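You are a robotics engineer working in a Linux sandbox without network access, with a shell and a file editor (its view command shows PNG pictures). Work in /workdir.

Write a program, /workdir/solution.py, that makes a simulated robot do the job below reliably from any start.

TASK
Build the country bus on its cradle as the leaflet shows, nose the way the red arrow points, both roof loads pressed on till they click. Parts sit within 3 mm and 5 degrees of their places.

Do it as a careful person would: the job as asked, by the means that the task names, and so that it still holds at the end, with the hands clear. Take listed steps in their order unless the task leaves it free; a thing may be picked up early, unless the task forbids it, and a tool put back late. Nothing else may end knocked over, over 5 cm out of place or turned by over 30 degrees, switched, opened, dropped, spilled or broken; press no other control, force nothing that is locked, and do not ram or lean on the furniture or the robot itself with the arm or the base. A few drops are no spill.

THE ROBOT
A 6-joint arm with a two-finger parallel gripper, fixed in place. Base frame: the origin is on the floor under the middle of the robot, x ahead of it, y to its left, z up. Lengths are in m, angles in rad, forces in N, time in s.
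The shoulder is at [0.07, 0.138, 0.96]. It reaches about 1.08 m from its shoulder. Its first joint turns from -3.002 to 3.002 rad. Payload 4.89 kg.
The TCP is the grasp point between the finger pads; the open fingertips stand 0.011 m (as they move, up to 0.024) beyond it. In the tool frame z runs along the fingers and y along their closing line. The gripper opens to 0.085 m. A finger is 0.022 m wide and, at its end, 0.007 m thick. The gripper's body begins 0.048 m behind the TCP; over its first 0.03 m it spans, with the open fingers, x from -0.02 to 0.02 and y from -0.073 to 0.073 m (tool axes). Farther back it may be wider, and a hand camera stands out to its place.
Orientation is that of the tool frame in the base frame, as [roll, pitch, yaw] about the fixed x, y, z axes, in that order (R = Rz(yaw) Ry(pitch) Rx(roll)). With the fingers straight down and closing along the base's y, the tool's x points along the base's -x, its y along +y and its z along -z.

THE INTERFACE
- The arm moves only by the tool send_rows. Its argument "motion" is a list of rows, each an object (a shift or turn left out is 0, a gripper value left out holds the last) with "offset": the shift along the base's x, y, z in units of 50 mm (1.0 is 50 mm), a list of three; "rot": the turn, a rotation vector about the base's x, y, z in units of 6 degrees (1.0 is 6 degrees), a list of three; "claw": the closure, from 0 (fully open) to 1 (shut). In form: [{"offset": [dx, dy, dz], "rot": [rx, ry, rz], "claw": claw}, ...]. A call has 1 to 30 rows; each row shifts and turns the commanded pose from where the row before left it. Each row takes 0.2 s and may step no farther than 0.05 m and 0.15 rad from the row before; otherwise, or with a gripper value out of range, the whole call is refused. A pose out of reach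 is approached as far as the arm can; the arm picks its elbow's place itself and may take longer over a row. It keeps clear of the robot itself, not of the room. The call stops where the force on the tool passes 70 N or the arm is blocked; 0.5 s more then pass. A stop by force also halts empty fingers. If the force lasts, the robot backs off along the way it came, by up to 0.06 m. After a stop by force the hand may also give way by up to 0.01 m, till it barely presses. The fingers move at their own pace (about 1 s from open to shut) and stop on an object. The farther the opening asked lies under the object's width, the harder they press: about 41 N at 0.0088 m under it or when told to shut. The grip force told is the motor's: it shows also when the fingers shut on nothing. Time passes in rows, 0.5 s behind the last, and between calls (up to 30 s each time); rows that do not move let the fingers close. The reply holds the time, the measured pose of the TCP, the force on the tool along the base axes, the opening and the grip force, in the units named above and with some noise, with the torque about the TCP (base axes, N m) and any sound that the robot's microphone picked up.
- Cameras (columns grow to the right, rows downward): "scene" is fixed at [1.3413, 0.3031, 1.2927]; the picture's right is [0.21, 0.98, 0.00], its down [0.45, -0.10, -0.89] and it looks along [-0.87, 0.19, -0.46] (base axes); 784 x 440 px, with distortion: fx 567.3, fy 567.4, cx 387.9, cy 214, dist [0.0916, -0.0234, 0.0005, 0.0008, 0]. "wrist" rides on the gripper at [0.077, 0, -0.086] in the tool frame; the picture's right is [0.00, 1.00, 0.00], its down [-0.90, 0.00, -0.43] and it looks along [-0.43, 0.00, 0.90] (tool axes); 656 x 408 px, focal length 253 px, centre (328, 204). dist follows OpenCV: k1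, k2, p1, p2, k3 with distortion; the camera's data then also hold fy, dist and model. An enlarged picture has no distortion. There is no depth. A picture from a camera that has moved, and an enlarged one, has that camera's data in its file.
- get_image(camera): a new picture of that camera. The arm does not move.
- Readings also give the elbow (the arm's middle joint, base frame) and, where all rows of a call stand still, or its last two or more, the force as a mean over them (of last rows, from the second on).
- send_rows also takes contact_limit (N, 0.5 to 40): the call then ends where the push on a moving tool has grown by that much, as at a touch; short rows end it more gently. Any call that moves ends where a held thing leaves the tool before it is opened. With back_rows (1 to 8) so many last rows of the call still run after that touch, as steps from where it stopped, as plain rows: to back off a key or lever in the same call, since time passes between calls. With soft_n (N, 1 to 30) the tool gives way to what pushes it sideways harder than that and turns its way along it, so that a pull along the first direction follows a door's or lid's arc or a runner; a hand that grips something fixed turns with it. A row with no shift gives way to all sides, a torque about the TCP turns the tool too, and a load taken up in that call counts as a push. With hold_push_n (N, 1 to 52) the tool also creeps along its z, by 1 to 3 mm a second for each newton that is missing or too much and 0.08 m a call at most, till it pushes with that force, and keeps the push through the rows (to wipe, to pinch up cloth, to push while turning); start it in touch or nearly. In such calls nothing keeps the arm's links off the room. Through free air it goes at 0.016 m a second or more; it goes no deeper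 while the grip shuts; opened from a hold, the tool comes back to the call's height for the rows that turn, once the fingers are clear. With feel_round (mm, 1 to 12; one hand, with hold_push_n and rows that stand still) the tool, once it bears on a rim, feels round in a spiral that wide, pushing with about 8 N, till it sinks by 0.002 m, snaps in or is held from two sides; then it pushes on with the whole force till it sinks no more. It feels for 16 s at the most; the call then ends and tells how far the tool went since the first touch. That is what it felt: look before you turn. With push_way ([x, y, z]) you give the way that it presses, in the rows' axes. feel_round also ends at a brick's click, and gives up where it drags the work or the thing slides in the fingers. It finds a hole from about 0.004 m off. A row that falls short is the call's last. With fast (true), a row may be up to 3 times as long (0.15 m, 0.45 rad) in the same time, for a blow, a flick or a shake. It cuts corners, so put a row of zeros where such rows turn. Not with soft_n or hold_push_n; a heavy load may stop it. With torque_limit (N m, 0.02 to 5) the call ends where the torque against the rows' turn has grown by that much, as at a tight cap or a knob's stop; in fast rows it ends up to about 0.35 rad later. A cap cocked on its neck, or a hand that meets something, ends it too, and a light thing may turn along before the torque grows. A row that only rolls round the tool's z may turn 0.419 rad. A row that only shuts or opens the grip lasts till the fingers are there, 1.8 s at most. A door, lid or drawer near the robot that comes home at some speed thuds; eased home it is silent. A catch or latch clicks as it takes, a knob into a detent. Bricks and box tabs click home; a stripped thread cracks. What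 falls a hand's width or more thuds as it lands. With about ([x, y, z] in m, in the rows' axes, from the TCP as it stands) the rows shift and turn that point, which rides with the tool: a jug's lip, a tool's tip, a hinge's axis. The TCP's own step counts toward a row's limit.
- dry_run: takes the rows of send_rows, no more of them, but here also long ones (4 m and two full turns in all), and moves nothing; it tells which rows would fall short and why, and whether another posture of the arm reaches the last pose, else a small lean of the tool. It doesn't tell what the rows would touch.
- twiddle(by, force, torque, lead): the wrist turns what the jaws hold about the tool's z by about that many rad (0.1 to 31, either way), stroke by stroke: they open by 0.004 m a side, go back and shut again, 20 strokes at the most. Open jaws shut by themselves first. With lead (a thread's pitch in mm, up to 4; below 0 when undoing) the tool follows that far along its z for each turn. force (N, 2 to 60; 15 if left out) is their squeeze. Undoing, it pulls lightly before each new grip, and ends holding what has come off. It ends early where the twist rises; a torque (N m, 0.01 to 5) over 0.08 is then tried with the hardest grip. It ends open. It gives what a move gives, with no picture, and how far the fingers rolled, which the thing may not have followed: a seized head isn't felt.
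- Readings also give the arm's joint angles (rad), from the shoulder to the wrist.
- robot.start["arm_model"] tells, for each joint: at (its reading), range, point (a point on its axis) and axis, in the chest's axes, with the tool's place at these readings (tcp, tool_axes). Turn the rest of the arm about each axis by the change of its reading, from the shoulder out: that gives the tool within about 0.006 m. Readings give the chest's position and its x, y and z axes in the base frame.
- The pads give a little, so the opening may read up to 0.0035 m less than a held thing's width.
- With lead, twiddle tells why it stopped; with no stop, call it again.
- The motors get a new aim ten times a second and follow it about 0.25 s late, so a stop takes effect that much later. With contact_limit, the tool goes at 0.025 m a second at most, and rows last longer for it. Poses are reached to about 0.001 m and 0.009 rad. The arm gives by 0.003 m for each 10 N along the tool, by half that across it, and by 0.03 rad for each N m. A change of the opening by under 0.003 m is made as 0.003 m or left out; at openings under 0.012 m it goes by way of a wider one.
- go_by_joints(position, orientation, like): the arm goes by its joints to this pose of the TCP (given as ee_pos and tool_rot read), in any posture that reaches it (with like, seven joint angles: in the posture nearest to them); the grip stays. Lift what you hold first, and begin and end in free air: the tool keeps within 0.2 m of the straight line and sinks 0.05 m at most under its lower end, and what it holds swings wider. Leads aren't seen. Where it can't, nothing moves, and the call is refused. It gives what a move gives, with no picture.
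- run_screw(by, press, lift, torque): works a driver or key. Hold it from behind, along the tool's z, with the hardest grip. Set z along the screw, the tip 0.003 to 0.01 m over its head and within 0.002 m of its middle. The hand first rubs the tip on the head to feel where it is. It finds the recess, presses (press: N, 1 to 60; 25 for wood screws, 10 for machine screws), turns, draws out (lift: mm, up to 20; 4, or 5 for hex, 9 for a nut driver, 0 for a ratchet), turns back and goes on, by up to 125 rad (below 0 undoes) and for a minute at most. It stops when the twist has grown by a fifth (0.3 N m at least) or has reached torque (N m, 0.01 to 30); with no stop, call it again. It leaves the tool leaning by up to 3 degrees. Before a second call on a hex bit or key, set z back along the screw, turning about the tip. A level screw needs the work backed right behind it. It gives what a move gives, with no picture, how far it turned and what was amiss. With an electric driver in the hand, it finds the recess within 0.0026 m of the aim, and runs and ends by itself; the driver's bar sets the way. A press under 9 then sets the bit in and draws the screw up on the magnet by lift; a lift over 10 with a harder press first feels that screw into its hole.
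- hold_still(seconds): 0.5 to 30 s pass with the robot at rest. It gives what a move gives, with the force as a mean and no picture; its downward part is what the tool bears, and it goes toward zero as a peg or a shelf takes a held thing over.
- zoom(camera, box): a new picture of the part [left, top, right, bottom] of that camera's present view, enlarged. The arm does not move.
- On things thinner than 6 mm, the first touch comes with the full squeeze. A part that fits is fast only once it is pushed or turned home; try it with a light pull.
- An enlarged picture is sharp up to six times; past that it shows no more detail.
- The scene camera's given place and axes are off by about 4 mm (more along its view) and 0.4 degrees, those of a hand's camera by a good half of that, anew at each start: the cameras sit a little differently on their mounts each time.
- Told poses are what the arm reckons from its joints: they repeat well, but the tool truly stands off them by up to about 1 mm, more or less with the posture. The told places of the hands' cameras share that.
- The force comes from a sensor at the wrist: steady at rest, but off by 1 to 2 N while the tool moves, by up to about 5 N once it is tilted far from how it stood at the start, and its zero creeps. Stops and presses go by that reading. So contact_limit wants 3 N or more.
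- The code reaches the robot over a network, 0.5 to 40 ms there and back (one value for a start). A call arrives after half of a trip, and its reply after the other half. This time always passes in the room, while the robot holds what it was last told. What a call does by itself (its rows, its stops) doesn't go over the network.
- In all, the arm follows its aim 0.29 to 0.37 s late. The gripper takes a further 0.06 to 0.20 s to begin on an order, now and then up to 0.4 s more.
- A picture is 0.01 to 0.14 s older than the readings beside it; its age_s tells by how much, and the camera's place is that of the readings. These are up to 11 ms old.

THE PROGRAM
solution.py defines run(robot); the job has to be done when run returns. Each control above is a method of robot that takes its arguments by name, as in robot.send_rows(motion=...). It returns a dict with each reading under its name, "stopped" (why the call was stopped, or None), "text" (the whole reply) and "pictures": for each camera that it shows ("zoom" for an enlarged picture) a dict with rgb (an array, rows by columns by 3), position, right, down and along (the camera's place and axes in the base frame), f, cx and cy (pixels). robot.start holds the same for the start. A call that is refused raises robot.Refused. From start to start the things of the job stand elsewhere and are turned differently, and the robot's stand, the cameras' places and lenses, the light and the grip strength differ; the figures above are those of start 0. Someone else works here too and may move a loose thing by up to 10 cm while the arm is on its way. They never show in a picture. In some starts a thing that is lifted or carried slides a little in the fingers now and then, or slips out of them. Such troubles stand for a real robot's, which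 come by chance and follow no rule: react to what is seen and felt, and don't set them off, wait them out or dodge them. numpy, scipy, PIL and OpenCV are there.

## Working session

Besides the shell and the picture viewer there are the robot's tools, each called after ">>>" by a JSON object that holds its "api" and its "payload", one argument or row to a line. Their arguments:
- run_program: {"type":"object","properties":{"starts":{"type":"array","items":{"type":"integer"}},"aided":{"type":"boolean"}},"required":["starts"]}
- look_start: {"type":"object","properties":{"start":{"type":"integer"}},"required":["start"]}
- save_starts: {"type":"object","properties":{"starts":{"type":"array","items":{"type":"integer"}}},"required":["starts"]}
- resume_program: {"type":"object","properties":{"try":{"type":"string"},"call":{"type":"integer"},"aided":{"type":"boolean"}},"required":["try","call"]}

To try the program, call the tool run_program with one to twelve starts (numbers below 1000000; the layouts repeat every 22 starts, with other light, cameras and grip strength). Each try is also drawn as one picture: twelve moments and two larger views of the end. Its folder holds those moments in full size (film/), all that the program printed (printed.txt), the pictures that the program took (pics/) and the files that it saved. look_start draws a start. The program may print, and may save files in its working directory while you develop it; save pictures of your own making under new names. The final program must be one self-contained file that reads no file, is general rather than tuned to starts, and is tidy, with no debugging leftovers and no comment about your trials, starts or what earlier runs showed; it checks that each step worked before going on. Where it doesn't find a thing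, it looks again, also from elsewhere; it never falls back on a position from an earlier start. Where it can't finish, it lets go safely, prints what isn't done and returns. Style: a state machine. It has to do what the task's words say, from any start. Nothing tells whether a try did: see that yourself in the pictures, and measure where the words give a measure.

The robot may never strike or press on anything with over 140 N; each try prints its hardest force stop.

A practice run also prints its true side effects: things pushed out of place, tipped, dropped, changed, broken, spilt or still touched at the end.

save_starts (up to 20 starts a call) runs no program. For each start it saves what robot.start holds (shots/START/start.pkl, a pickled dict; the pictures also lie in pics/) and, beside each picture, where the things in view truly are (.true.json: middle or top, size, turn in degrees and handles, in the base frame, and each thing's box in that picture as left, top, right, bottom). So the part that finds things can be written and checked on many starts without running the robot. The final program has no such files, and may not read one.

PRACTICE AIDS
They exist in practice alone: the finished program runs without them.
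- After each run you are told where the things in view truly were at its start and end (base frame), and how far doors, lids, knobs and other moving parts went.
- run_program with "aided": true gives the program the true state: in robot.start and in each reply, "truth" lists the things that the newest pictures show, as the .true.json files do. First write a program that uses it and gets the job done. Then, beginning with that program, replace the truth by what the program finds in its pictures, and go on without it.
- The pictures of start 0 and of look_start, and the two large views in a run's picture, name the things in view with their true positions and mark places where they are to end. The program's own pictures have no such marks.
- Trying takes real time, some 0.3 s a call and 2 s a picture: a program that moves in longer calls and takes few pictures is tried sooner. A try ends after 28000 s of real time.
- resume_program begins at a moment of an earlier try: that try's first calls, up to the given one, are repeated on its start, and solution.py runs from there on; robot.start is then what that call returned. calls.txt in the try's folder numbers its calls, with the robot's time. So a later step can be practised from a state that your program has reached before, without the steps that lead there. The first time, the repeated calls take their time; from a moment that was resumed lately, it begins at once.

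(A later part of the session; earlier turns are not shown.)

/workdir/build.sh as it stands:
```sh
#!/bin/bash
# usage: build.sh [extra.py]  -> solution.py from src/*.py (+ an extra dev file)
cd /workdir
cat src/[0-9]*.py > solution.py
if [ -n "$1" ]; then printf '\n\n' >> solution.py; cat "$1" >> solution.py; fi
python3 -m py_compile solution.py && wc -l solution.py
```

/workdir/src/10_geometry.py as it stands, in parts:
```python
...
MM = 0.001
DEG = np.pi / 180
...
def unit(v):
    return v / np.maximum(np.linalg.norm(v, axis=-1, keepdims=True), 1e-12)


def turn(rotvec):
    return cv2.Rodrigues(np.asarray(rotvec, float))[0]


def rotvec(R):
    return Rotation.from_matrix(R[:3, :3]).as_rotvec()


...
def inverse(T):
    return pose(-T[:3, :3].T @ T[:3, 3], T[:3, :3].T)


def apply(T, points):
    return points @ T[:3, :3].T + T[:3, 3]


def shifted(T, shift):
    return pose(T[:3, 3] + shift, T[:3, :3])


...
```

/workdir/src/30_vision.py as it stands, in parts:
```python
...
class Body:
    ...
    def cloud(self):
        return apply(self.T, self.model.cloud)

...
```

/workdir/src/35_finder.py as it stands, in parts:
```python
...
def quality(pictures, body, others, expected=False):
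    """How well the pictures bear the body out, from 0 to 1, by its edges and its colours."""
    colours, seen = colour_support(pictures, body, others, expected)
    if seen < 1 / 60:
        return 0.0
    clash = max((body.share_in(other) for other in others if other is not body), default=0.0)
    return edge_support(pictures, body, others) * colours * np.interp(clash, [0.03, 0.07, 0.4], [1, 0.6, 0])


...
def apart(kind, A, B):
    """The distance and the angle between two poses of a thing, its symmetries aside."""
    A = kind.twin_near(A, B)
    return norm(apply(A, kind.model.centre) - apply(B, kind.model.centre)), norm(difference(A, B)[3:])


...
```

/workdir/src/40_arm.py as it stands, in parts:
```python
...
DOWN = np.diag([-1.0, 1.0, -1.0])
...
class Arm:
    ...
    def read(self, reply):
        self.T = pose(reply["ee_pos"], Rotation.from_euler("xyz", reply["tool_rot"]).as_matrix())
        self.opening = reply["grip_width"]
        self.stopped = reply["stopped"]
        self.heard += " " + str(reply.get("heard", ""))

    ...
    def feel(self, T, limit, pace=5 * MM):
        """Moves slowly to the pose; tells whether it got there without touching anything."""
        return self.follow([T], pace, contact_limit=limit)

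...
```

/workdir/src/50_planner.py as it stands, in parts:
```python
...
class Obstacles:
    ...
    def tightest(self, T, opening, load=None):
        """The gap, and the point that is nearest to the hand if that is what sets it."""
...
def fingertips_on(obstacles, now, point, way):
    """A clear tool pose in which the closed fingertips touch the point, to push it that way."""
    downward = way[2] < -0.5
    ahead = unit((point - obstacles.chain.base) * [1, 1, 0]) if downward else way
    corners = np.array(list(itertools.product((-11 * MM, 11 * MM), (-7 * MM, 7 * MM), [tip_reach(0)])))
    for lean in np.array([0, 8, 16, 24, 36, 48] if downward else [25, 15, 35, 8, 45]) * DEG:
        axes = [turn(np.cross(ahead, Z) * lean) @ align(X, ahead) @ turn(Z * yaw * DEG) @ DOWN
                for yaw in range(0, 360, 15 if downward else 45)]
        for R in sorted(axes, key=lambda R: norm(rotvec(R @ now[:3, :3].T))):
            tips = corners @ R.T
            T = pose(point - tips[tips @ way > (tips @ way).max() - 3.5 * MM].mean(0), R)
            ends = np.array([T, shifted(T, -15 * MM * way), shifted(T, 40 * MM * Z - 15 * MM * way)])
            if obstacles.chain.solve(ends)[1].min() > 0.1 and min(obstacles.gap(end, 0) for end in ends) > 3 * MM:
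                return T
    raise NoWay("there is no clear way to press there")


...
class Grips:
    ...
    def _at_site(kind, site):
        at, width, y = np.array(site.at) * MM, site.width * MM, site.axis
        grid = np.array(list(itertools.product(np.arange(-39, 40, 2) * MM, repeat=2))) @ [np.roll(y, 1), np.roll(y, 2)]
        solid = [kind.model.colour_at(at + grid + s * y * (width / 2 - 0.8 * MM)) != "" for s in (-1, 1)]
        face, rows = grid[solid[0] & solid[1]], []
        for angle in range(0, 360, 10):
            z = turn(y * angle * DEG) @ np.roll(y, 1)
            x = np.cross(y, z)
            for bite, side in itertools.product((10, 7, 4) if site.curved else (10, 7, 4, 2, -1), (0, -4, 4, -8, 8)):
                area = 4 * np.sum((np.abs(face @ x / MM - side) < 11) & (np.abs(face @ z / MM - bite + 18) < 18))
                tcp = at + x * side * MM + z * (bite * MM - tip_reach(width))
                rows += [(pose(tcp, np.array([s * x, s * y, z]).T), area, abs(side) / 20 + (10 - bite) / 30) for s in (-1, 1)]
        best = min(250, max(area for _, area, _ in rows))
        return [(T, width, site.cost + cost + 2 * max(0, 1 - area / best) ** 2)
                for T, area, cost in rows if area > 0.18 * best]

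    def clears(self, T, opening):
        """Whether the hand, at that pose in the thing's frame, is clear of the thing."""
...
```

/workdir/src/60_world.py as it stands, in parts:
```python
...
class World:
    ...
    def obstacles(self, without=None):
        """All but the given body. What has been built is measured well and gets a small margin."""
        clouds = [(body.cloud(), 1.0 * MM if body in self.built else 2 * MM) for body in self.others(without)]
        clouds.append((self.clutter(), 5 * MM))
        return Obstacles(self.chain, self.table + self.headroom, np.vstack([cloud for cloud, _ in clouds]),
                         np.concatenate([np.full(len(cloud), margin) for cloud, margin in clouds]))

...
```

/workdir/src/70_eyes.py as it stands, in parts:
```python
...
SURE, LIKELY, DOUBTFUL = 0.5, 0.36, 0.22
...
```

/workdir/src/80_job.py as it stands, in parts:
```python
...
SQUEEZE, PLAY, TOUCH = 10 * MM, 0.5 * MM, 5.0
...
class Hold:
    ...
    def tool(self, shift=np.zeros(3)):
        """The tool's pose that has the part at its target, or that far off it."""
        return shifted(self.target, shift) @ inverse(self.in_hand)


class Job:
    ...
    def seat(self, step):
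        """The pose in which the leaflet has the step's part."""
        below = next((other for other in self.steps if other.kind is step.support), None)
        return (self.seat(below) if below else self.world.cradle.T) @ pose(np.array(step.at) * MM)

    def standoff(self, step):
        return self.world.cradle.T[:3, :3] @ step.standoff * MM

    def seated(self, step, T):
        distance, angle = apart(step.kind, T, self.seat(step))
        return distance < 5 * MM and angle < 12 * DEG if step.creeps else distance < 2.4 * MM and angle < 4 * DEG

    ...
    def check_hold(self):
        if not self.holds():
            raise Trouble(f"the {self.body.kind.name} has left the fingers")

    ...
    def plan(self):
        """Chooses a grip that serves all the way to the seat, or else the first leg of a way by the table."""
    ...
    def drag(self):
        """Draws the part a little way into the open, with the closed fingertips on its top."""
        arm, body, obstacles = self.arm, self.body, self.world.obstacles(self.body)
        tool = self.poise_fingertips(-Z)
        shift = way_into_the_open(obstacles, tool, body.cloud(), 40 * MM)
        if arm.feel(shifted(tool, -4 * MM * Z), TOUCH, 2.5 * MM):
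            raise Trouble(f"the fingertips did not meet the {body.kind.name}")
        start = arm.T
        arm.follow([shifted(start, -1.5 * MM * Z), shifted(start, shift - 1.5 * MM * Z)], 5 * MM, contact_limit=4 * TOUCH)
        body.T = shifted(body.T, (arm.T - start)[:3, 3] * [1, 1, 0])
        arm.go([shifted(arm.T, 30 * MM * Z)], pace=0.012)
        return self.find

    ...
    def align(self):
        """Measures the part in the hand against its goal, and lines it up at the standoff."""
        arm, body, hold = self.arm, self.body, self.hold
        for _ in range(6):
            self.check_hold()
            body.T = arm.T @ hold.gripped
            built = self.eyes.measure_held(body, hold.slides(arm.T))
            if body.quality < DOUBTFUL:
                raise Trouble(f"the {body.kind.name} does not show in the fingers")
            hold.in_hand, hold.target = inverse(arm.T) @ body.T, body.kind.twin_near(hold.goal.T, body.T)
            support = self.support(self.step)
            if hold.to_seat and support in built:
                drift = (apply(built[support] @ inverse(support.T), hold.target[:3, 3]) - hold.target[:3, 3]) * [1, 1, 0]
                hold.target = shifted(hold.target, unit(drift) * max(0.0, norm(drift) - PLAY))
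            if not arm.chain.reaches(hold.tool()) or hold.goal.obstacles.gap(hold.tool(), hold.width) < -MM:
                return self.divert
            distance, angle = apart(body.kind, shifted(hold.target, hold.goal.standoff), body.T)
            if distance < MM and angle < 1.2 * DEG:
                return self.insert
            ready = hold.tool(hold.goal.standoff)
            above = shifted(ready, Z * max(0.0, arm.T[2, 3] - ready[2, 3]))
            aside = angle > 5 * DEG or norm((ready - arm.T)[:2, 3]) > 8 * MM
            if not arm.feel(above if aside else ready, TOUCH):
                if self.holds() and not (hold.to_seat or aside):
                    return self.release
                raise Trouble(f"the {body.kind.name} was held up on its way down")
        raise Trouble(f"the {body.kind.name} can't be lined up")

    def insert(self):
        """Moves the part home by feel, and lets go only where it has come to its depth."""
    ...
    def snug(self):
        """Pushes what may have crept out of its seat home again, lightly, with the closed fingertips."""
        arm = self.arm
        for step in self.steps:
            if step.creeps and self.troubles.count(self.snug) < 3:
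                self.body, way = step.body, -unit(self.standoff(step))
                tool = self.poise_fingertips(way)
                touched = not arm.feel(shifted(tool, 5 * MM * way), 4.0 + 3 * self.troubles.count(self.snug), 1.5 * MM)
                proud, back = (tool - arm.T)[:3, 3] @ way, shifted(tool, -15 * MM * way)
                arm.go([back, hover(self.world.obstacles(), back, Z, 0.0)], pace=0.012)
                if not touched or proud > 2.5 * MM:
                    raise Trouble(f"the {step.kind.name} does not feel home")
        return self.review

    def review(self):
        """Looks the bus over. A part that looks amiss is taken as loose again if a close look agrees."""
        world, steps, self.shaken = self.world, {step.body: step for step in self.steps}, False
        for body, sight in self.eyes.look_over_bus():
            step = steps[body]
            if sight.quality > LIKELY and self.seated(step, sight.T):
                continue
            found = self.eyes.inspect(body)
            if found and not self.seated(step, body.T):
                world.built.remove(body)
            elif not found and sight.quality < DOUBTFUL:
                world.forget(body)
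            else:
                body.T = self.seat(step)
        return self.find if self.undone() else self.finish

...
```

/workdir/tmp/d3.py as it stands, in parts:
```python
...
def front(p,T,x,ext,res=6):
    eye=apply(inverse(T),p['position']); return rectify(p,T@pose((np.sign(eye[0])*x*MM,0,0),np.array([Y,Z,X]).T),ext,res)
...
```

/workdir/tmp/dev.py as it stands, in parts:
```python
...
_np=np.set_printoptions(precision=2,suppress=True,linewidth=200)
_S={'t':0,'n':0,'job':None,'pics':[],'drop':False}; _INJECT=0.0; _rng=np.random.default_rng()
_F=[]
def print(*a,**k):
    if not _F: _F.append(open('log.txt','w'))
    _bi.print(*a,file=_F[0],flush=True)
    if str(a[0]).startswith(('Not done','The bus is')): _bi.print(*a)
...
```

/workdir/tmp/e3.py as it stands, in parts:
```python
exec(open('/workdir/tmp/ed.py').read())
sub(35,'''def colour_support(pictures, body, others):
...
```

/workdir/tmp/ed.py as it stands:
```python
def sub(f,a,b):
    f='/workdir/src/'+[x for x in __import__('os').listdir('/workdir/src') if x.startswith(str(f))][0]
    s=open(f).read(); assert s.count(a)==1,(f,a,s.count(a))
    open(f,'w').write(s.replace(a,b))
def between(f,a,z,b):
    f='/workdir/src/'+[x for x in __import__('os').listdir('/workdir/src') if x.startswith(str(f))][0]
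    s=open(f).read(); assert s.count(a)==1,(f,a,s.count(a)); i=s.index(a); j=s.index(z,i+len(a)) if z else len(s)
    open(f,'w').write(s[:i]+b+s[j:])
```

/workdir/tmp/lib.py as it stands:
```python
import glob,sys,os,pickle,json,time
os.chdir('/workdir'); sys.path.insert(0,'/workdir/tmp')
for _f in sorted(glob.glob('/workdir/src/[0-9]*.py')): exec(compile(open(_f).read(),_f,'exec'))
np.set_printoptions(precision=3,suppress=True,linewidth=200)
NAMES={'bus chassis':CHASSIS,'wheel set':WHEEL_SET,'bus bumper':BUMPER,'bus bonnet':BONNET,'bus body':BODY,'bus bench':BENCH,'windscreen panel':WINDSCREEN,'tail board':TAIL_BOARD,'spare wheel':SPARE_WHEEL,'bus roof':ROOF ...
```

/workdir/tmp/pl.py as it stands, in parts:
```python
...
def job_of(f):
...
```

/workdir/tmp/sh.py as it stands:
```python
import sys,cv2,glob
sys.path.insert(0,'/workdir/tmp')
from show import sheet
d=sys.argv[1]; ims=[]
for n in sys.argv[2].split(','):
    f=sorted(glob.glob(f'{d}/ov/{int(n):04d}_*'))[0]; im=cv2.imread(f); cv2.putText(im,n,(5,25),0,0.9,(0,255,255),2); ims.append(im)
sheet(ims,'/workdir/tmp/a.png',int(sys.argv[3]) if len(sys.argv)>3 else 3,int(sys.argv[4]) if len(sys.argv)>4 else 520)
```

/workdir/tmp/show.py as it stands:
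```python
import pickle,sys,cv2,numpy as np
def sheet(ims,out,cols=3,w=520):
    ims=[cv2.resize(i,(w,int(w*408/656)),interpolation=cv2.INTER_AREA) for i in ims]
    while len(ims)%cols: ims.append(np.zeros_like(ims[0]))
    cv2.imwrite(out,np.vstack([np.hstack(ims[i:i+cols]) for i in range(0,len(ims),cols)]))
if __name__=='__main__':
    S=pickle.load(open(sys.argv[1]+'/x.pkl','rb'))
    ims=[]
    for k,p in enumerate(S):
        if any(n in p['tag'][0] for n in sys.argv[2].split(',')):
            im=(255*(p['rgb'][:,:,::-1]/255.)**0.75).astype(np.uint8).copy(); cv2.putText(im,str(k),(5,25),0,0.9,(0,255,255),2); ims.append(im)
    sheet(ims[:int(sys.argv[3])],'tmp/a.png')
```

View /workdir/tmp/a.png

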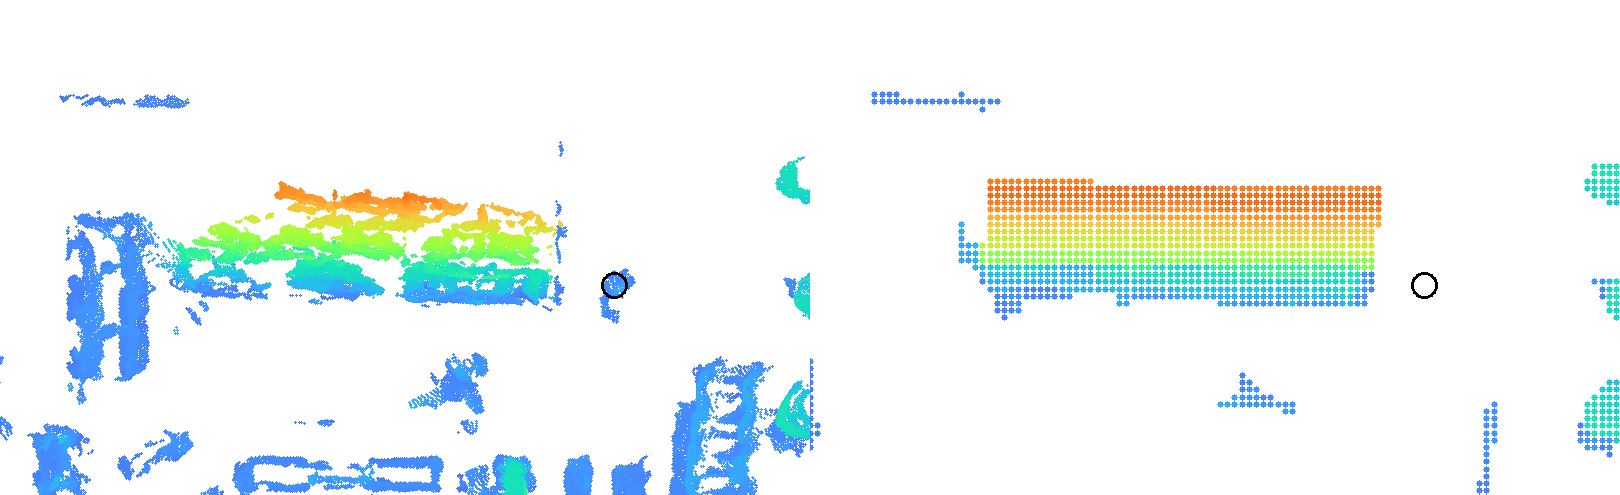

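```bash
cd /workdir; cat > tmp/e4.py <<'E'
exec(open('/workdir/tmp/ed.py').read())
between(50,'        face, rows = grid[solid[0] & solid[1]], []','                tcp = at','''        face, rows = grid[solid[0] & solid[1]], []
        spare = np.zeros((1, 3))
        if site.curved:
            across = np.cross(unit(rotvec(kind.twins[1])), y)
            spare = np.array([across, -across]) * 3.5 * MM
            face = face - np.outer(face @ across, across)
        for angle in range(0, 360, 10):
            z = turn(y * angle * DEG) @ np.roll(y, 1)
            x = np.cross(y, z)
            for bite, side in itertools.product((10, 7, 4, 2, -1), (0, -4, 4, -8, 8)):
                points = (face + spare[:, None]) / MM
                area = 4 * np.sum(((np.abs(points @ x - side) < 11) & (np.abs(points @ z - bite + 18) < 18)).all(0))
''')
sub(80,'if arm.feel(shifted(tool, -4 * MM * Z), TOUCH, 2.5 * MM):','if arm.feel(shifted(tool, -10 * MM * Z), TOUCH, 2.5 * MM):')
sub(80,'''        for _ in range(6):
            self.check_hold()''','''        for attempt in range(6):
            self.check_hold()''')
sub(80,'''            distance, angle = apart(body.kind, shifted(hold.target, hold.goal.standoff), body.T)
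            if distance < MM and angle < 1.2 * DEG:
                return self.insert
            ready = hold.tool(hold.goal.standoff)
            above = shifted(ready, Z * max(0.0, arm.T[2, 3] - ready[2, 3]))
''','''            ready = hold.tool(hold.goal.standoff)
            distance, angle = apart(body.kind, shifted(hold.target, hold.goal.standoff), body.T)
            along = (ready - arm.T)[:3, 3] @ unit(hold.goal.standoff)
            slack = max(1.0, attempt / 2)
            if abs(along) < 3 * MM and distance < np.hypot(slack * MM, along) and angle < slack * 1.2 * DEG:
                return self.insert
            above = shifted(ready, Z * max(0.0, arm.T[2, 3] - ready[2, 3]))
''')
E
python tmp/e4.py; cat > tmp/t16.py <<'E'
exec(open('/workdir/tmp/pl.py').read())
for s in (104,106,107):
    j=job_of(sorted(glob.glob(f'runs/016_start{s}/snap/*plan.pkl'))[-1]); w=j.world
    j.body.T=j.seat(j.step); w.built.append(j.body)
    st=j.steps[3]; b=st.body; way=-unit(j.standoff(st)); cl=b.cloud(); front=cl[cl@way<(cl@way).min()+.5*MM]; ob=w.obstacles(b)
    print(s,apply(inverse(w.cradle.T),front.mean(0))*1e3)
    og=ob.gap
    def g(T,o,l=None):
        r,c=ob.tightest(T,o); seen.append((round(r*1e3,1),None if c is None else tuple(np.round(apply(inverse(w.cradle.T),c)*1e3)))); return r
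    seen=[]; ob.gap=g
    try: T=fingertips_on(ob,j.arm.T,front.mean(0),way); print('ok',np.arccos(-T[2,2])/DEG)
    except NoWay: print('none',seen[:24:3])
E
python tmp/t16.py
cat > tmp/t14.py <<'E'
exec(open('/workdir/tmp/pl.py').read())
for n in ('0410','0537','0555'):
    j=job_of(f'runs/016_start105/snap/{n}_plan.pkl'); t=time.time(); r=j.plan()
    if j.leg:
        a,g,c=j.leg; print(n,r.__name__,a.grips.widths[g],a.grips.costs[g],a.best[g],c.best[g],np.arccos(-a.tool(g)[0][2,2])/DEG,np.arccos(-c.tool(g)[0][2,2])/DEG,j.seated(j.step,c.T),time.time()-t,len(a.grips.costs))
    else: print(n,r.__name__)
E
python tmp/t14.py
```

```text
104 [123.2   0.   44.2]
none []
106 [123.2   0.   44.2]
ok 24.908992674627914
107 [123.2   0.   44.2]
none [(np.float64(-82.8), None), (np.float64(-83.3), None), (np.float64(-83.3), None)]
0410 make_room
0537 pick 0.0318 1.1666666 1.4935694 2.071742 39.93110732964079 50.012632365772646 True 1.7026731967926025 3096
0555 pick 0.0318 1.1666666 1.5118625 2.071742 39.73078121535349 50.012632365772646 True 4.682853937149048 3096
```

```bash
cd /workdir; python - <<'E'
exec(open('/workdir/tmp/ed.py').read())
sub(50,'''        axes = [turn(np.cross(ahead, Z) * lean) @ align(X, ahead) @ turn(Z * yaw * DEG) @ DOWN
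''','''        axes = [turn(np.cross(ahead, Z) * lean) @ turn(Z * (np.arctan2(ahead[1], ahead[0]) + yaw * DEG)) @ DOWN
''')
sub(80,'touched = not arm.feel(shifted(tool, 5 * MM * way)','touched = not arm.feel(shifted(tool, 7 * MM * way)')
E
python tmp/t16.py; grep -E "#5[4-7][0-9]\]" runs/016_start104/log.txt | cut -c1-140 | tail -18;  python tmp/sh.py runs/016_start107 469 1 1100; ls runs/016_start107/ov | tail -8
```

```text
104 [123.2   0.   44.2]
ok 24.999992639705958
106 [123.2   0.   44.2]
ok 24.9999678377092
107 [123.2   0.   44.2]
ok 24.99999957995671
[ 795.0 #540]   review bumper [ 0.81  0.01  0.24 -1.19  2.24  0.12] q 0.44
[ 795.0 #540]   review bonnet [ 0.65  0.46 -0.24  0.07  0.06 -0.08] q 0.71
[ 795.0 #540]   review body [ 0.55  0.28  0.44  0.21 -0.   -0.3 ] q 0.44
[ 795.0 #540]   review bench [ 0.45 -0.42 -0.58 -1.14 -0.53  0.68] q 0.34
[ 795.0 #540]   review bench [-0.14 -0.44 -0.58 -1.51 -0.12  1.03] q 0.27
[ 795.0 #540]   review bench [ 0.24 -1.16 -0.8  -1.55  0.09  0.71] q 0.35
[ 795.0 #540]   review tail board [ 0.99  0.49 -0.13  0.14 -0.38  0.13] q 0.23
[ 795.0 #540]   review windscreen [ 0.43  0.2  -0.07  0.07  0.04 -0.33] q 0.25
[ 795.0 #540]   review roof [ 0.25  0.53 -0.49 -0.19  0.07 -0.49] q 0.73
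[ 795.0 #540]   review sack [0.37 0.88 0.6  0.04 0.29 0.  ] q 0.64
[ 795.0 #540]   review churn [ 0.3   0.32 -0.17 -0.03  0.07  0.  ] q 0.62
[ 804.2 #546]   inspect bench True q 0.41 [357.2  575.27 827.72] up [-0.  0.  1.] cpu 3.7
[ 812.8 #552]   inspect bench True q 0.42 [398.48 575.09 827.71] up [0. 0. 1.] cpu 2.7
[ 821.0 #558]   inspect bench True q 0.40 [440.71 573.89 827.96] up [0.   0.01 1.  ] cpu 3.1
[ 833.0 #564]   inspect tail board False q 0.75 [311.47 574.66 840.32] up [-0.  0.  1.] cpu 9.3
[ 849.2 #570]   inspect windscreen False q 0.89 [477.97 574.86 840.19] up [-0.  0.  1.] cpu 3.5
[ 849.2 #570] review churn -> finish cpu 24.1 
[ 853.2 #571] finish churn -> None cpu 0.0 
0451_held_churn.jpg
0457_ver_churn.jpg
0469_review.jpg
0475_insp_bench.jpg
0481_insp_bench.jpg
0487_insp_bench.jpg
0493_insp_tail_board.jpg
0499_insp_windscreen.jpg
```

View /workdir/tmp/a.png

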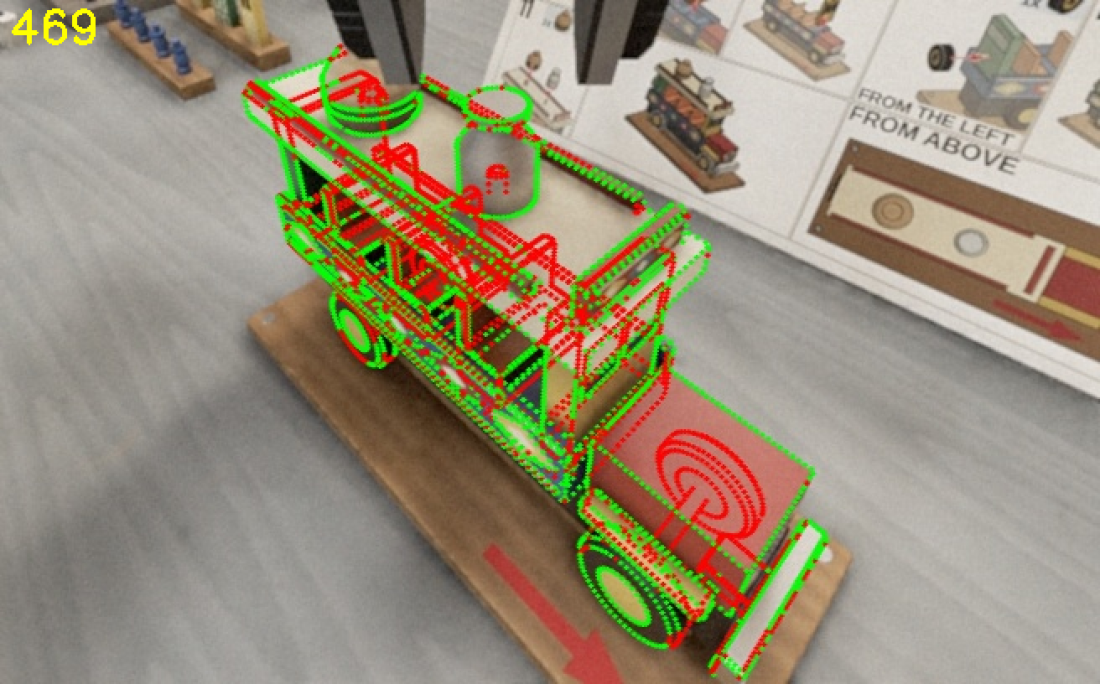

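```bash
cd /workdir; python - <<'E'
exec(open('/workdir/tmp/ed.py').read())
sub(35,'np.interp(clash, [0.03, 0.07, 0.4], [1, 0.6, 0])','np.interp(clash - 0.15 * expected, [0.03, 0.07, 0.4], [1, 0.6, 0])')
sub(35,'''"""How well the pictures bear the body out, from 0 to 1, by its edges and its colours."""''','''"""How well the pictures bear the body out, from 0 to 1, by its edges, its colours and its room."""''')
sub(80,'if sight.quality > LIKELY and self.seated(step, sight.T):','if sight.quality > DOUBTFUL + 0.05 and self.seated(step, sight.T):')
sub(80,'elif not found and sight.quality < DOUBTFUL:','elif not found and sight.quality < DOUBTFUL - 0.05:')
E
sed -i 's/_INJECT=0.0/_INJECT=0.35/' tmp/dev.py; ./build.sh tmp/dev.py; python -c "import solution"
```

```text
2584 solution.py
```

>>> {"api": "run_program", "payload": {
  "starts": [108,109,110,111]
}}

```text
start 108: the program ran to its end; ended at 851 s after 604 calls; force stops 0; side effects: none; picture: runs/017_start108/film.png
truly, at the start (base frame, m): bus chassis middle [0.31, 0.459, 0.759], turned 1.0 degrees; wheel set middle [0.109, 0.471, 0.76], turned 126.0 degrees; wheel set middle [0.017, 0.463, 0.76], turned -17.0 degrees; bus bumper middle [0.296, 0.688, 0.747], turned 85.0 degrees; bus bonnet middle [0.181, 0.355, 0.754], turned -77.0 degrees; bus body middle [0.687, 0.321, 0.755], turned 83.0 degrees; bus bench middle [0.706, 0.698, 0.761], turned 95.0 degrees; bus bench middle [0.502, 0.667, 0.761], turned 109.0 degrees; bus bench middle [0.668, 0.458, 0.761], turned 23.0 degrees; windscreen panel middle [0.523, 0.565, 0.78], turned 0.0 degrees; tail board middle [0.56, 0.445, 0.774], turned 99.0 degrees; spare wheel middle [0.727, 0.595, 0.755], turned -148.0 degrees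; bus roof middle [0.058, 0.739, 0.753], turned -73.0 degrees; toy milk churn middle [0.318, 0.347, 0.753], turned 49.0 degrees; toy coffee sack middle [0.412, 0.69, 0.757], turned -42.0 degrees; baluster middle [-0.124, 0.61, 0.765], turned 0.0 degrees
truly, at the end (base frame, m): bus chassis middle [0.33, 0.575, 0.785], turned 0.0 degrees; wheel set middle [0.262, 0.575, 0.776], turned -1.0 degrees; wheel set middle [0.414, 0.575, 0.776], turned 0.0 degrees; bus bumper middle [0.442, 0.574, 0.784], turned 0.0 degrees; bus bonnet middle [0.418, 0.575, 0.811], turned 0.0 degrees; bus body middle [0.299, 0.575, 0.812], turned 180.0 degrees; bus bench middle [0.693, 0.627, 0.751], turned 39.0 degrees; bus bench middle [0.257, 0.575, 0.827], turned 0.0 degrees; bus bench middle [0.299, 0.575, 0.827], turned 0.0 degrees; windscreen panel middle [0.522, 0.564, 0.78], turned 0.0 degrees; tail board middle [0.561, 0.389, 0.753], turned -176.0 degrees; spare wheel middle [0.821, 0.451, 0.756], turned -147.0 degrees; bus roof middle [0.058, 0.739, 0.753], turned -73.0 degrees; toy milk churn middle [0.318, 0.347, 0.753], turned 49.0 degrees; toy coffee sack middle [0.412, 0.69, 0.757], turned -42.0 degrees; lacquer tin middle [0.855, 0.65, 0.771], turned 0.0 degrees
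Not done: bench, tail board, windscreen, spare wheel, roof, sack, churn

start 109: the program ran to its end; ended at 1235 s after 908 calls; force stops 0; side effects: none; picture: runs/017_start109/film.png
truly, at the start (base frame, m): bus chassis middle [0.354, 0.559, 0.759], turned 178.0 degrees; wheel set middle [0.436, 0.779, 0.76], turned 154.0 degrees; wheel set middle [0.376, 0.454, 0.76], turned -156.0 degrees; bus bumper middle [0.071, 0.743, 0.747], turned 167.0 degrees; bus bonnet middle [0.176, 0.748, 0.754], turned -171.0 degrees; bus body middle [0.786, 0.654, 0.755], turned 73.0 degrees; bus bench middle [0.582, 0.532, 0.761], turned -88.0 degrees; bus bench middle [0.772, 0.459, 0.761], turned 103.0 degrees; bus bench middle [0.455, 0.472, 0.761], turned 21.0 degrees; windscreen panel middle [0.573, 0.665, 0.78], turned 0.0 degrees; tail board middle [0.672, 0.783, 0.774], turned -148.0 degrees; spare wheel middle [0.564, 0.778, 0.755], turned 84.0 degrees; bus roof middle [0.077, 0.525, 0.753], turned 102.0 degrees; toy milk churn middle [0.324, 0.772, 0.753], turned 44.0 degrees; toy coffee sack middle [0.619, 0.473, 0.757], turned 37.0 degrees; baluster middle [-0.032, 0.71, 0.765], turned 0.0 degrees
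truly, at the end (base frame, m): bus chassis middle [0.381, 0.675, 0.785], turned 0.0 degrees; wheel set middle [0.313, 0.675, 0.776], turned 0.0 degrees; wheel set middle [0.466, 0.674, 0.776], turned 0.0 degrees; bus bumper middle [0.492, 0.675, 0.784], turned 0.0 degrees; bus bonnet middle [0.468, 0.675, 0.811], turned 0.0 degrees; bus body middle [0.35, 0.675, 0.812], turned -180.0 degrees; bus bench middle [0.35, 0.674, 0.827], turned 0.0 degrees; bus bench middle [0.392, 0.674, 0.827], turned 0.0 degrees; windscreen panel middle [0.429, 0.675, 0.84], turned 180.0 degrees; bus roof middle [0.212, 0.634, 0.759], turned -103.0 degrees; toy milk churn middle [0.324, 0.772, 0.753], turned 44.0 degrees; toy coffee sack middle [0.619, 0.473, 0.757], turned 37.0 degrees; lacquer tin middle [0.915, 0.61, 0.771], turned 0.0 degrees; lacquer tin middle [0.905, 0.75, 0.771], turned 0.0 degrees; lacquer tin middle [0.92, 0.88, 0.771], turned 0.0 degrees; lacquer tin middle [0.91, 1.01, 0.771], turned 0.0 degrees
Not done: spare wheel, roof, sack, churn

start 110: the program ran to its end; ended at 530 s after 456 calls; force stops 0; side effects: none; picture: runs/017_start110/film.png
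truly, at the start (base frame, m): bus chassis middle [0.411, 0.339, 0.759], turned -145.0 degrees; wheel set middle [0.188, 0.635, 0.76], turned -131.0 degrees; wheel set middle [0.165, 0.38, 0.76], turned 163.0 degrees; bus bumper middle [0.408, 0.684, 0.747], turned -158.0 degrees; bus bonnet middle [0.029, 0.413, 0.754], turned -157.0 degrees; bus body middle [0.753, 0.699, 0.755], turned -117.0 degrees; bus bench middle [0.641, 0.714, 0.761], turned -147.0 degrees; bus bench middle [0.82, 0.508, 0.761], turned -51.0 degrees; bus bench middle [0.515, 0.473, 0.761], turned -154.0 degrees; windscreen panel middle [0.573, 0.565, 0.78], turned 0.0 degrees; tail board middle [0.475, 0.693, 0.774], turned 142.0 degrees; spare wheel middle [0.62, 0.367, 0.755], turned 57.0 degrees; bus roof middle [0.085, 0.527, 0.753], turned 10.0 degrees; toy milk churn middle [0.587, 0.449, 0.753], turned 57.0 degrees; toy coffee sack middle [0.563, 0.671, 0.757], turned -145.0 degrees
truly, at the end (base frame, m): bus chassis middle [0.381, 0.575, 0.785], turned 0.0 degrees; wheel set middle [0.313, 0.575, 0.776], turned 0.0 degrees; wheel set middle [0.465, 0.576, 0.776], turned 0.0 degrees; bus bumper middle [0.492, 0.575, 0.784], turned 0.0 degrees; bus bonnet middle [0.468, 0.575, 0.811], turned -1.0 degrees; bus body middle [0.753, 0.699, 0.755], turned -117.0 degrees; bus bench middle [0.641, 0.714, 0.761], turned -147.0 degrees; bus bench middle [0.82, 0.508, 0.761], turned -51.0 degrees; bus bench middle [0.515, 0.473, 0.761], turned -154.0 degrees; windscreen panel middle [0.573, 0.565, 0.78], turned 0.0 degrees; tail board middle [0.475, 0.693, 0.774], turned 142.0 degrees; spare wheel middle [0.62, 0.367, 0.755], turned 57.0 degrees; bus roof middle [0.085, 0.527, 0.753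], turned 10.0 degrees; toy milk churn middle [0.587, 0.449, 0.753], turned 57.0 degrees; toy coffee sack middle [0.563, 0.671, 0.757], turned -145.0 degrees; leaflet middle [0.349, 0.859, 0.873], turned 7.0 degrees
Not done: wheel set, bonnet, body, bench, bench, bench, tail board, windscreen, spare wheel, roof, sack, churn

start 111: the program ran to its end; ended at 1161 s after 794 calls; force stops 0; side effects: none; picture: runs/017_start111/film.png
truly, at the start (base frame, m): bus chassis middle [0.303, 0.478, 0.759], turned -1.0 degrees; wheel set middle [0.149, 0.356, 0.76], turned -104.0 degrees; wheel set middle [0.28, 0.364, 0.76], turned 161.0 degrees; bus bumper middle [0.176, 0.702, 0.747], turned 26.0 degrees; bus bonnet middle [0.009, 0.388, 0.754], turned -132.0 degrees; bus body middle [0.64, 0.714, 0.755], turned -179.0 degrees; bus bench middle [0.496, 0.677, 0.761], turned 59.0 degrees; bus bench middle [0.453, 0.402, 0.761], turned -137.0 degrees; bus bench middle [0.366, 0.392, 0.761], turned 24.0 degrees; windscreen panel middle [0.523, 0.565, 0.78], turned 0.0 degrees; tail board middle [0.661, 0.351, 0.774], turned 128.0 degrees; spare wheel middle [0.595, 0.472, 0.755], turned 176.0 degrees; bus roof middle [0.037, 0.62, 0.753], turned -91.0 degrees; toy milk churn middle [0.377, 0.714, 0.753], turned -157.0 degrees; toy coffee sack middle [0.575, 0.402, 0.757], turned -78.0 degrees; baluster middle [-0.082, 0.61, 0.765], turned 0.0 degrees
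truly, at the end (base frame, m): bus chassis middle [0.33, 0.575, 0.785], turned 0.0 degrees; wheel set middle [0.415, 0.574, 0.776], turned 0.0 degrees; wheel set middle [0.262, 0.575, 0.776], turned 0.0 degrees; bus bumper middle [0.441, 0.574, 0.784], turned 0.0 degrees; bus bonnet middle [0.417, 0.574, 0.811], turned -1.0 degrees; bus body middle [0.299, 0.575, 0.812], turned -180.0 degrees; bus bench middle [0.341, 0.575, 0.827], turned 0.0 degrees; bus bench middle [0.299, 0.575, 0.827], turned 0.0 degrees; bus bench middle [0.257, 0.575, 0.827], turned 0.0 degrees; windscreen panel middle [0.379, 0.576, 0.84], turned 180.0 degrees; tail board middle [0.212, 0.575, 0.84], turned 0.0 degrees; spare wheel middle [0.208, 0.575, 0.833], turned 0.0 degrees; bus roof middle [0.299, 0.576, 0.881], turned 0.0 degrees; toy milk churn middle [0.329, 0.576, 0.898], turned 23.0 degrees; toy coffee sack middle [0.259, 0.576, 0.897], turned -147.0 degrees; leaflet middle [0.42, 0.87, 0.873], turned 3.0 degrees
The bus is built.
```

```bash
cd /workdir; cat > tmp/tr.sh <<'E'
#!/bin/bash
# troubles and their surroundings, compact
grep -E "TROUBLE|forget|track_down|False|make_room|drag|divert|lower|seat=False|is in place|nowhere|snug|injected|left the" $1/log.txt | grep -vE "^(carry|pick|align|insert|drag|snug):|carry TROUBLE the arm stopped" | sed -E 's/cpu [0-9.]+ ?//; s/ +/ /g; s/ None F.*//; s/^The (.*) is in place./  OK \1/; s/the held thing left the tool/DROP/' | cut -c1-${2:-120} | awk '{k=$0; gsub(/[-0-9.\[\]# ]/,"",k); c[k]++; if (c[k]<=4 || k ~ /OK/) print}'
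E
chmod +x tmp/tr.sh; tmp/tr.sh runs/017_start110; grep "  review" runs/017_start110/log.txt | head -8 | cut -c1-110; echo; tmp/tr.sh runs/017_start108 | tail -32
```

```text
[ 128.5 #125] stop: injected: DROP
[ 128.5 #125] forget chassis [413.12 421.98 829.43]
[ 136.9 #133] track_down chassis False lacks False 
  OK chassis
  OK wheel set
  OK wheel set
  OK bumper
[ 310.6 #245] stop: injected: DROP
[ 310.6 #245] forget bonnet [468.51 575.24 837.12]
[ 329.7 #256] track_down bonnet False lacks True 
[ 343.6 #268] inspect wheel set False q 0.81 [466.03 574.85 776.45] up [0. 0. 1.] 
[ 343.6 #268] forget wheel set [466.03 574.85 776.45]
[ 364.4 #296] track_down wheel set False lacks True 
[ 525.4 #455] track_down wheel set True lacks True 
The wheel set is nowhere to be seen.
[ 340.0 #265]   review chassis [ 0.21  0.49 -0.33 -0.09  0.39  0.38] q 0.39
[ 340.0 #265]   review wheel set [ 0.35  0.34 -0.04 -0.22  0.    0.32] q 0.57
[ 340.0 #265]   review wheel set [-0.3   0.89 -0.38  0.12 -0.    0.5 ] q 0.13
[ 340.0 #265]   review bumper [ 1.07  0.25 -0.27 -1.24  2.23  0.19] q 0.31

  OK chassis
  OK wheel set
[ 224.8 #215] stop: injected: DROP
[ 224.8 #215] forget wheel set [317.35 577.27 850.62]
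[ 248.3 #243] track_down wheel set False lacks False 
  OK wheel set
[ 320.9 #289] track_down bumper True lacks False 
  OK bumper
[ 378.1 #323] stop: injected: DROP
[ 378.1 #323] forget bonnet [331.63 516.72 845.07]
[ 382.2 #327] track_down bonnet False lacks False 
  OK bonnet
[ 447.9 #369] stop: injected: DROP
[ 447.9 #369] forget body [514.04 484.79 867.17]
[ 460.4 #379] track_down body False lacks False 
[ 484.5 #394] plan body -> pick w58 c0.6+1.8+2.7 lean 43>70 open 72 seat=False tip
  OK body
  OK bench
  OK bench
[ 655.7 #491] stop: injected: DROP
[ 655.7 #491] forget bench [677.91 695.39 873.88]
[ 682.5 #509] inspect bench False q 0.23 [691.98 627.61 750.99] up [ 1. 0. -0.01] 
[ 688.6 #511] track_down bench False lacks True 
[ 696.5 #518] inspect bench False q 0.28 [691.94 626.41 751.03] up [ 1. -0. -0.] 
[ 756.9 #551] inspect bench False q 0.35 [690.03 626.69 750.98] up [1. 0.01 0. ] 
[ 779.3 #565] inspect bench False q 0.32 [691.64 627.83 751.15] up [1. 0. 0.] 
[ 848.3 #603] track_down bench True lacks True 
The bench is nowhere to be seen.
```

```bash
cd /workdir; tmp/tr.sh runs/017_start109 | tail -32; ls runs/017_start108/ov | tail -6; python - <<'E'
import sys,cv2,glob
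sys.path.insert(0,'/workdir/tmp')
from show import sheet
ims=[cv2.imread(glob.glob(p)[0]) for p in ['runs/017_start110/ov/0265*','runs/017_start110/ov/0268*','runs/017_start108/ov/0509*','runs/017_start108/ov/0551*']]
sheet(ims,'/workdir/tmp/a.png',2,640)
E
```

```text
  OK bumper
  OK bonnet
  OK body
[ 402.4 #279] stop: injected: DROP
[ 402.4 #279] forget bench [307.97 674.85 866.72]
[ 415.7 #289] track_down bench False lacks False 
  OK bench
  OK bench
  OK bench
  OK tail board
[ 577.8 #386] plan windscreen -> pick w46 c0.5+0.1+0.1 lean 10>10 open 60 seat=False tip
  OK windscreen
  OK spare wheel
[ 707.8 #454] stop: injected: DROP
[ 707.8 #454] forget roof [197.38 613.61 935.42]
[ 721.9 #465] track_down roof False lacks False 
  OK tail board
[ 806.3 #515] inspect spare wheel False q 0.80 [255.38 675.99 832.44] up [0.13 0.99 0.03] 
[ 806.3 #515] forget spare wheel [255.38 675.99 832.44]
[ 812.6 #525] track_down spare wheel False lacks False 
[ 815.9 #528] inspect spare wheel False q 0.58 [259.38 750.39 755.48] up [-0. 1. -0.] 
[ 815.9 #528] forget spare wheel [259.38 750.39 755.48]
[ 821.6 #538] track_down spare wheel False lacks False 
[ 827.1 #541] inspect spare wheel False q 0.55 [261.38 695.59 767.53] up [0.27 0.96 0.01] 
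[ 827.1 #541] forget spare wheel [261.38 695.59 767.53]
[ 833.1 #550] inspect spare wheel False q 0.30 [257.66 675.19 889.59] up [ 0. 1. -0.] 
[ 846.4 #560] track_down spare wheel False lacks False 
[ 849.8 #563] forget spare wheel [256.03 741.51 755.49]
[ 865.7 #579] track_down spare wheel False lacks False 
[1001.6 #713] track_down spare wheel False lacks True 
[1233.2 #907] track_down spare wheel True lacks True 
The spare wheel is nowhere to be seen.
0509_insp_bench.jpg
0518_insp_bench.jpg
0551_insp_bench.jpg
0565_insp_bench.jpg
0582_insp_bench.jpg
0588_insp_bench.jpg
```

View /workdir/tmp/a.png

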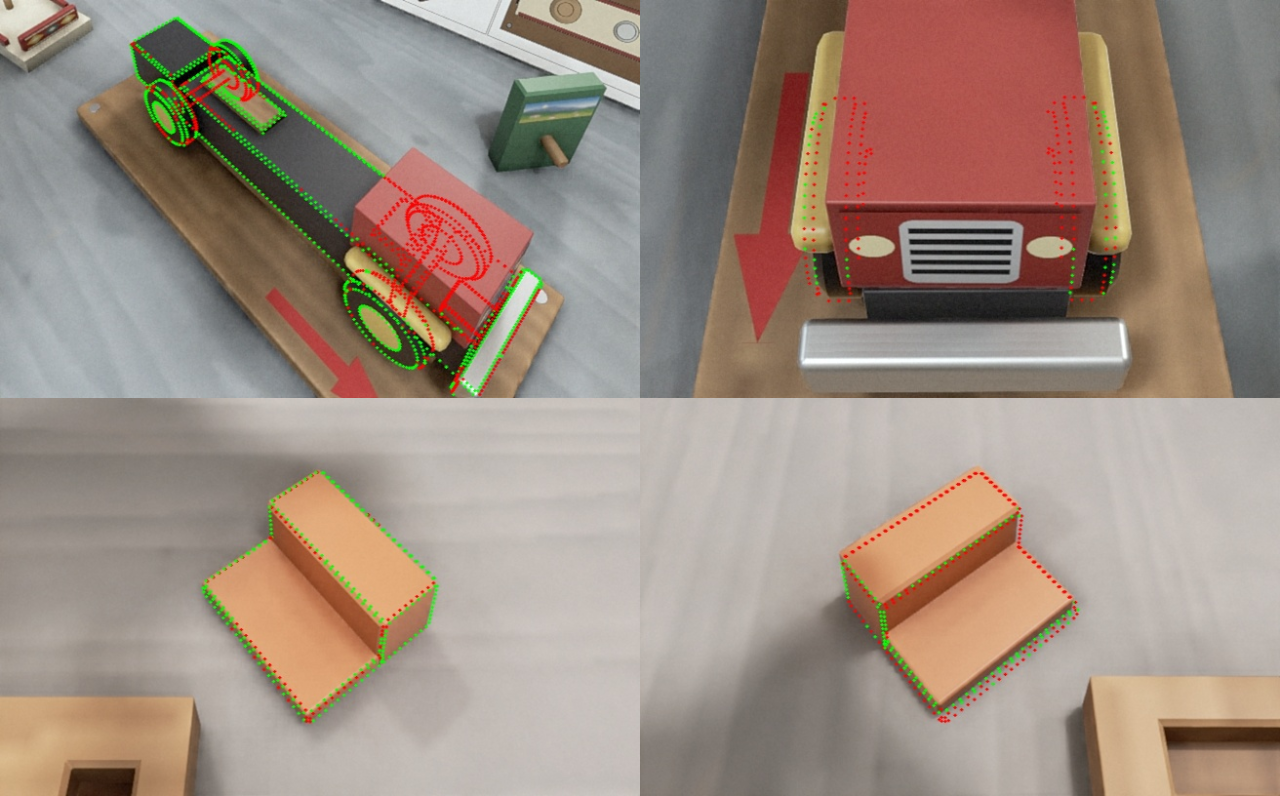

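```bash
cd /workdir; grep -E "#(4[5-9]|5[0-3])[0-9]\]" runs/017_start109/log.txt | grep -vE "held|stop:|review (chassis|wheel|bumper|bonnet|body)" | sed -E 's/cpu [0-9.]+ ?//; s/ +/ /g' | cut -c1-125 | head -30; ls runs/017_start109/ov | awk -F_ '$1>460 && $1<545' | tr '\n' ' '; ls runs/017_start109/pics | tail -3; cat runs/017_start109/pics/$(ls runs/017_start109/pics | grep json | tail -1)
```

```text
[ 700.0 #452] pick roof -> carry opening 58.1 of 58.0
[ 707.8 #454] forget roof [197.38 613.61 935.42]
[ 709.8 #455] recover roof -> find 
[ 721.9 #465] inspect roof True q 0.57 [211.54 633.57 756.96] up [-0.03 0.01 1. ] 
[ 721.9 #465] track_down roof False lacks False 
[ 721.9 #465] find roof -> review 
[ 732.7 #474] review bench [ 0.73 0.15 -0.17 0.39 0.87 -0.28] q 0.65
[ 732.7 #474] review bench [ 0.04 -0.03 -0.27 0.31 0.42 -0.4 ] q 0.58
[ 732.7 #474] review bench [ 0.34 -0.33 -0.27 0.39 0.25 0.14] q 0.65
[ 732.7 #474] review tail board [-1.28 0.94 2.04 2.57 3.3 -1.53] q 0.17
[ 732.7 #474] review windscreen [ 0.28 0.2 -0.31 0.05 0.06 -0.5 ] q 0.77
[ 732.7 #474] review spare wheel [-0.74 -0.68 0.07 0. 0.35 -0.67] q 0.03
[ 744.3 #480] inspect tail board True q 0.71 [258.62 676.11 838.71] up [ 0.13 -0. 0.99] 
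[ 762.3 #486] inspect spare wheel True q 0.80 [255.38 675.99 832.44] up [0.13 0.99 0.03] 
[ 762.3 #486] review roof -> find 
[ 772.4 #492] inspect tail board True q 0.87 [258.71 675.96 839.05] up [ 0.14 -0. 0.99] 
[ 772.4 #492] plan tail board -> pick w46 c0.0+0.0+0.0 lean 8>0 open 60 seat=True
[ 785.1 #498] pick tail board -> carry opening 45.8 of 46.0
[ 794.4 #505] insert tail board -> release [ 0.59 -0.76 -0.15 -0.08 -0.3 0. ]
[ 798.2 #509] verify tail board -> accept [ 1.36 -0.59 -0.28 0.02 -0.19 0.29] q 0.80
[ 806.3 #515] inspect spare wheel False q 0.80 [255.38 675.99 832.44] up [0.13 0.99 0.03] 
[ 806.3 #515] forget spare wheel [255.38 675.99 832.44]
[ 812.6 #525] track_down spare wheel False lacks False 
[ 812.6 #525] find spare wheel -> find 
[ 815.9 #528] inspect spare wheel False q 0.58 [259.38 750.39 755.48] up [-0. 1. -0.] 
[ 815.9 #528] forget spare wheel [259.38 750.39 755.48]
[ 821.6 #538] track_down spare wheel False lacks False 
[ 821.6 #538] find spare wheel -> find 
0465_insp_roof.jpg 0474_review.jpg 0480_insp_tail_board.jpg 0486_insp_spare_wheel.jpg 0492_insp_tail_board.jpg 0501_held_tail_board.jpg 0504_held_tail_board.jpg 0509_ver_tail_board.jpg 0515_insp_spare_wheel.jpg 0528_insp_spare_wheel.jpg 0541_insp_spare_wheel.jpg 962_wrist.png
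963_zoom.json
963_zoom.png
{"position": [0.813, 0.6504, 0.9231], "right": [-0.0022, -1.0, 0.0037], "down": [-0.9862, 0.0016, -0.1661], "along": [0.166, -0.0039, -0.9861], "f": 1006.5, "cx": 339.1, "cy": 495.4, "age_s": 0.103}
```

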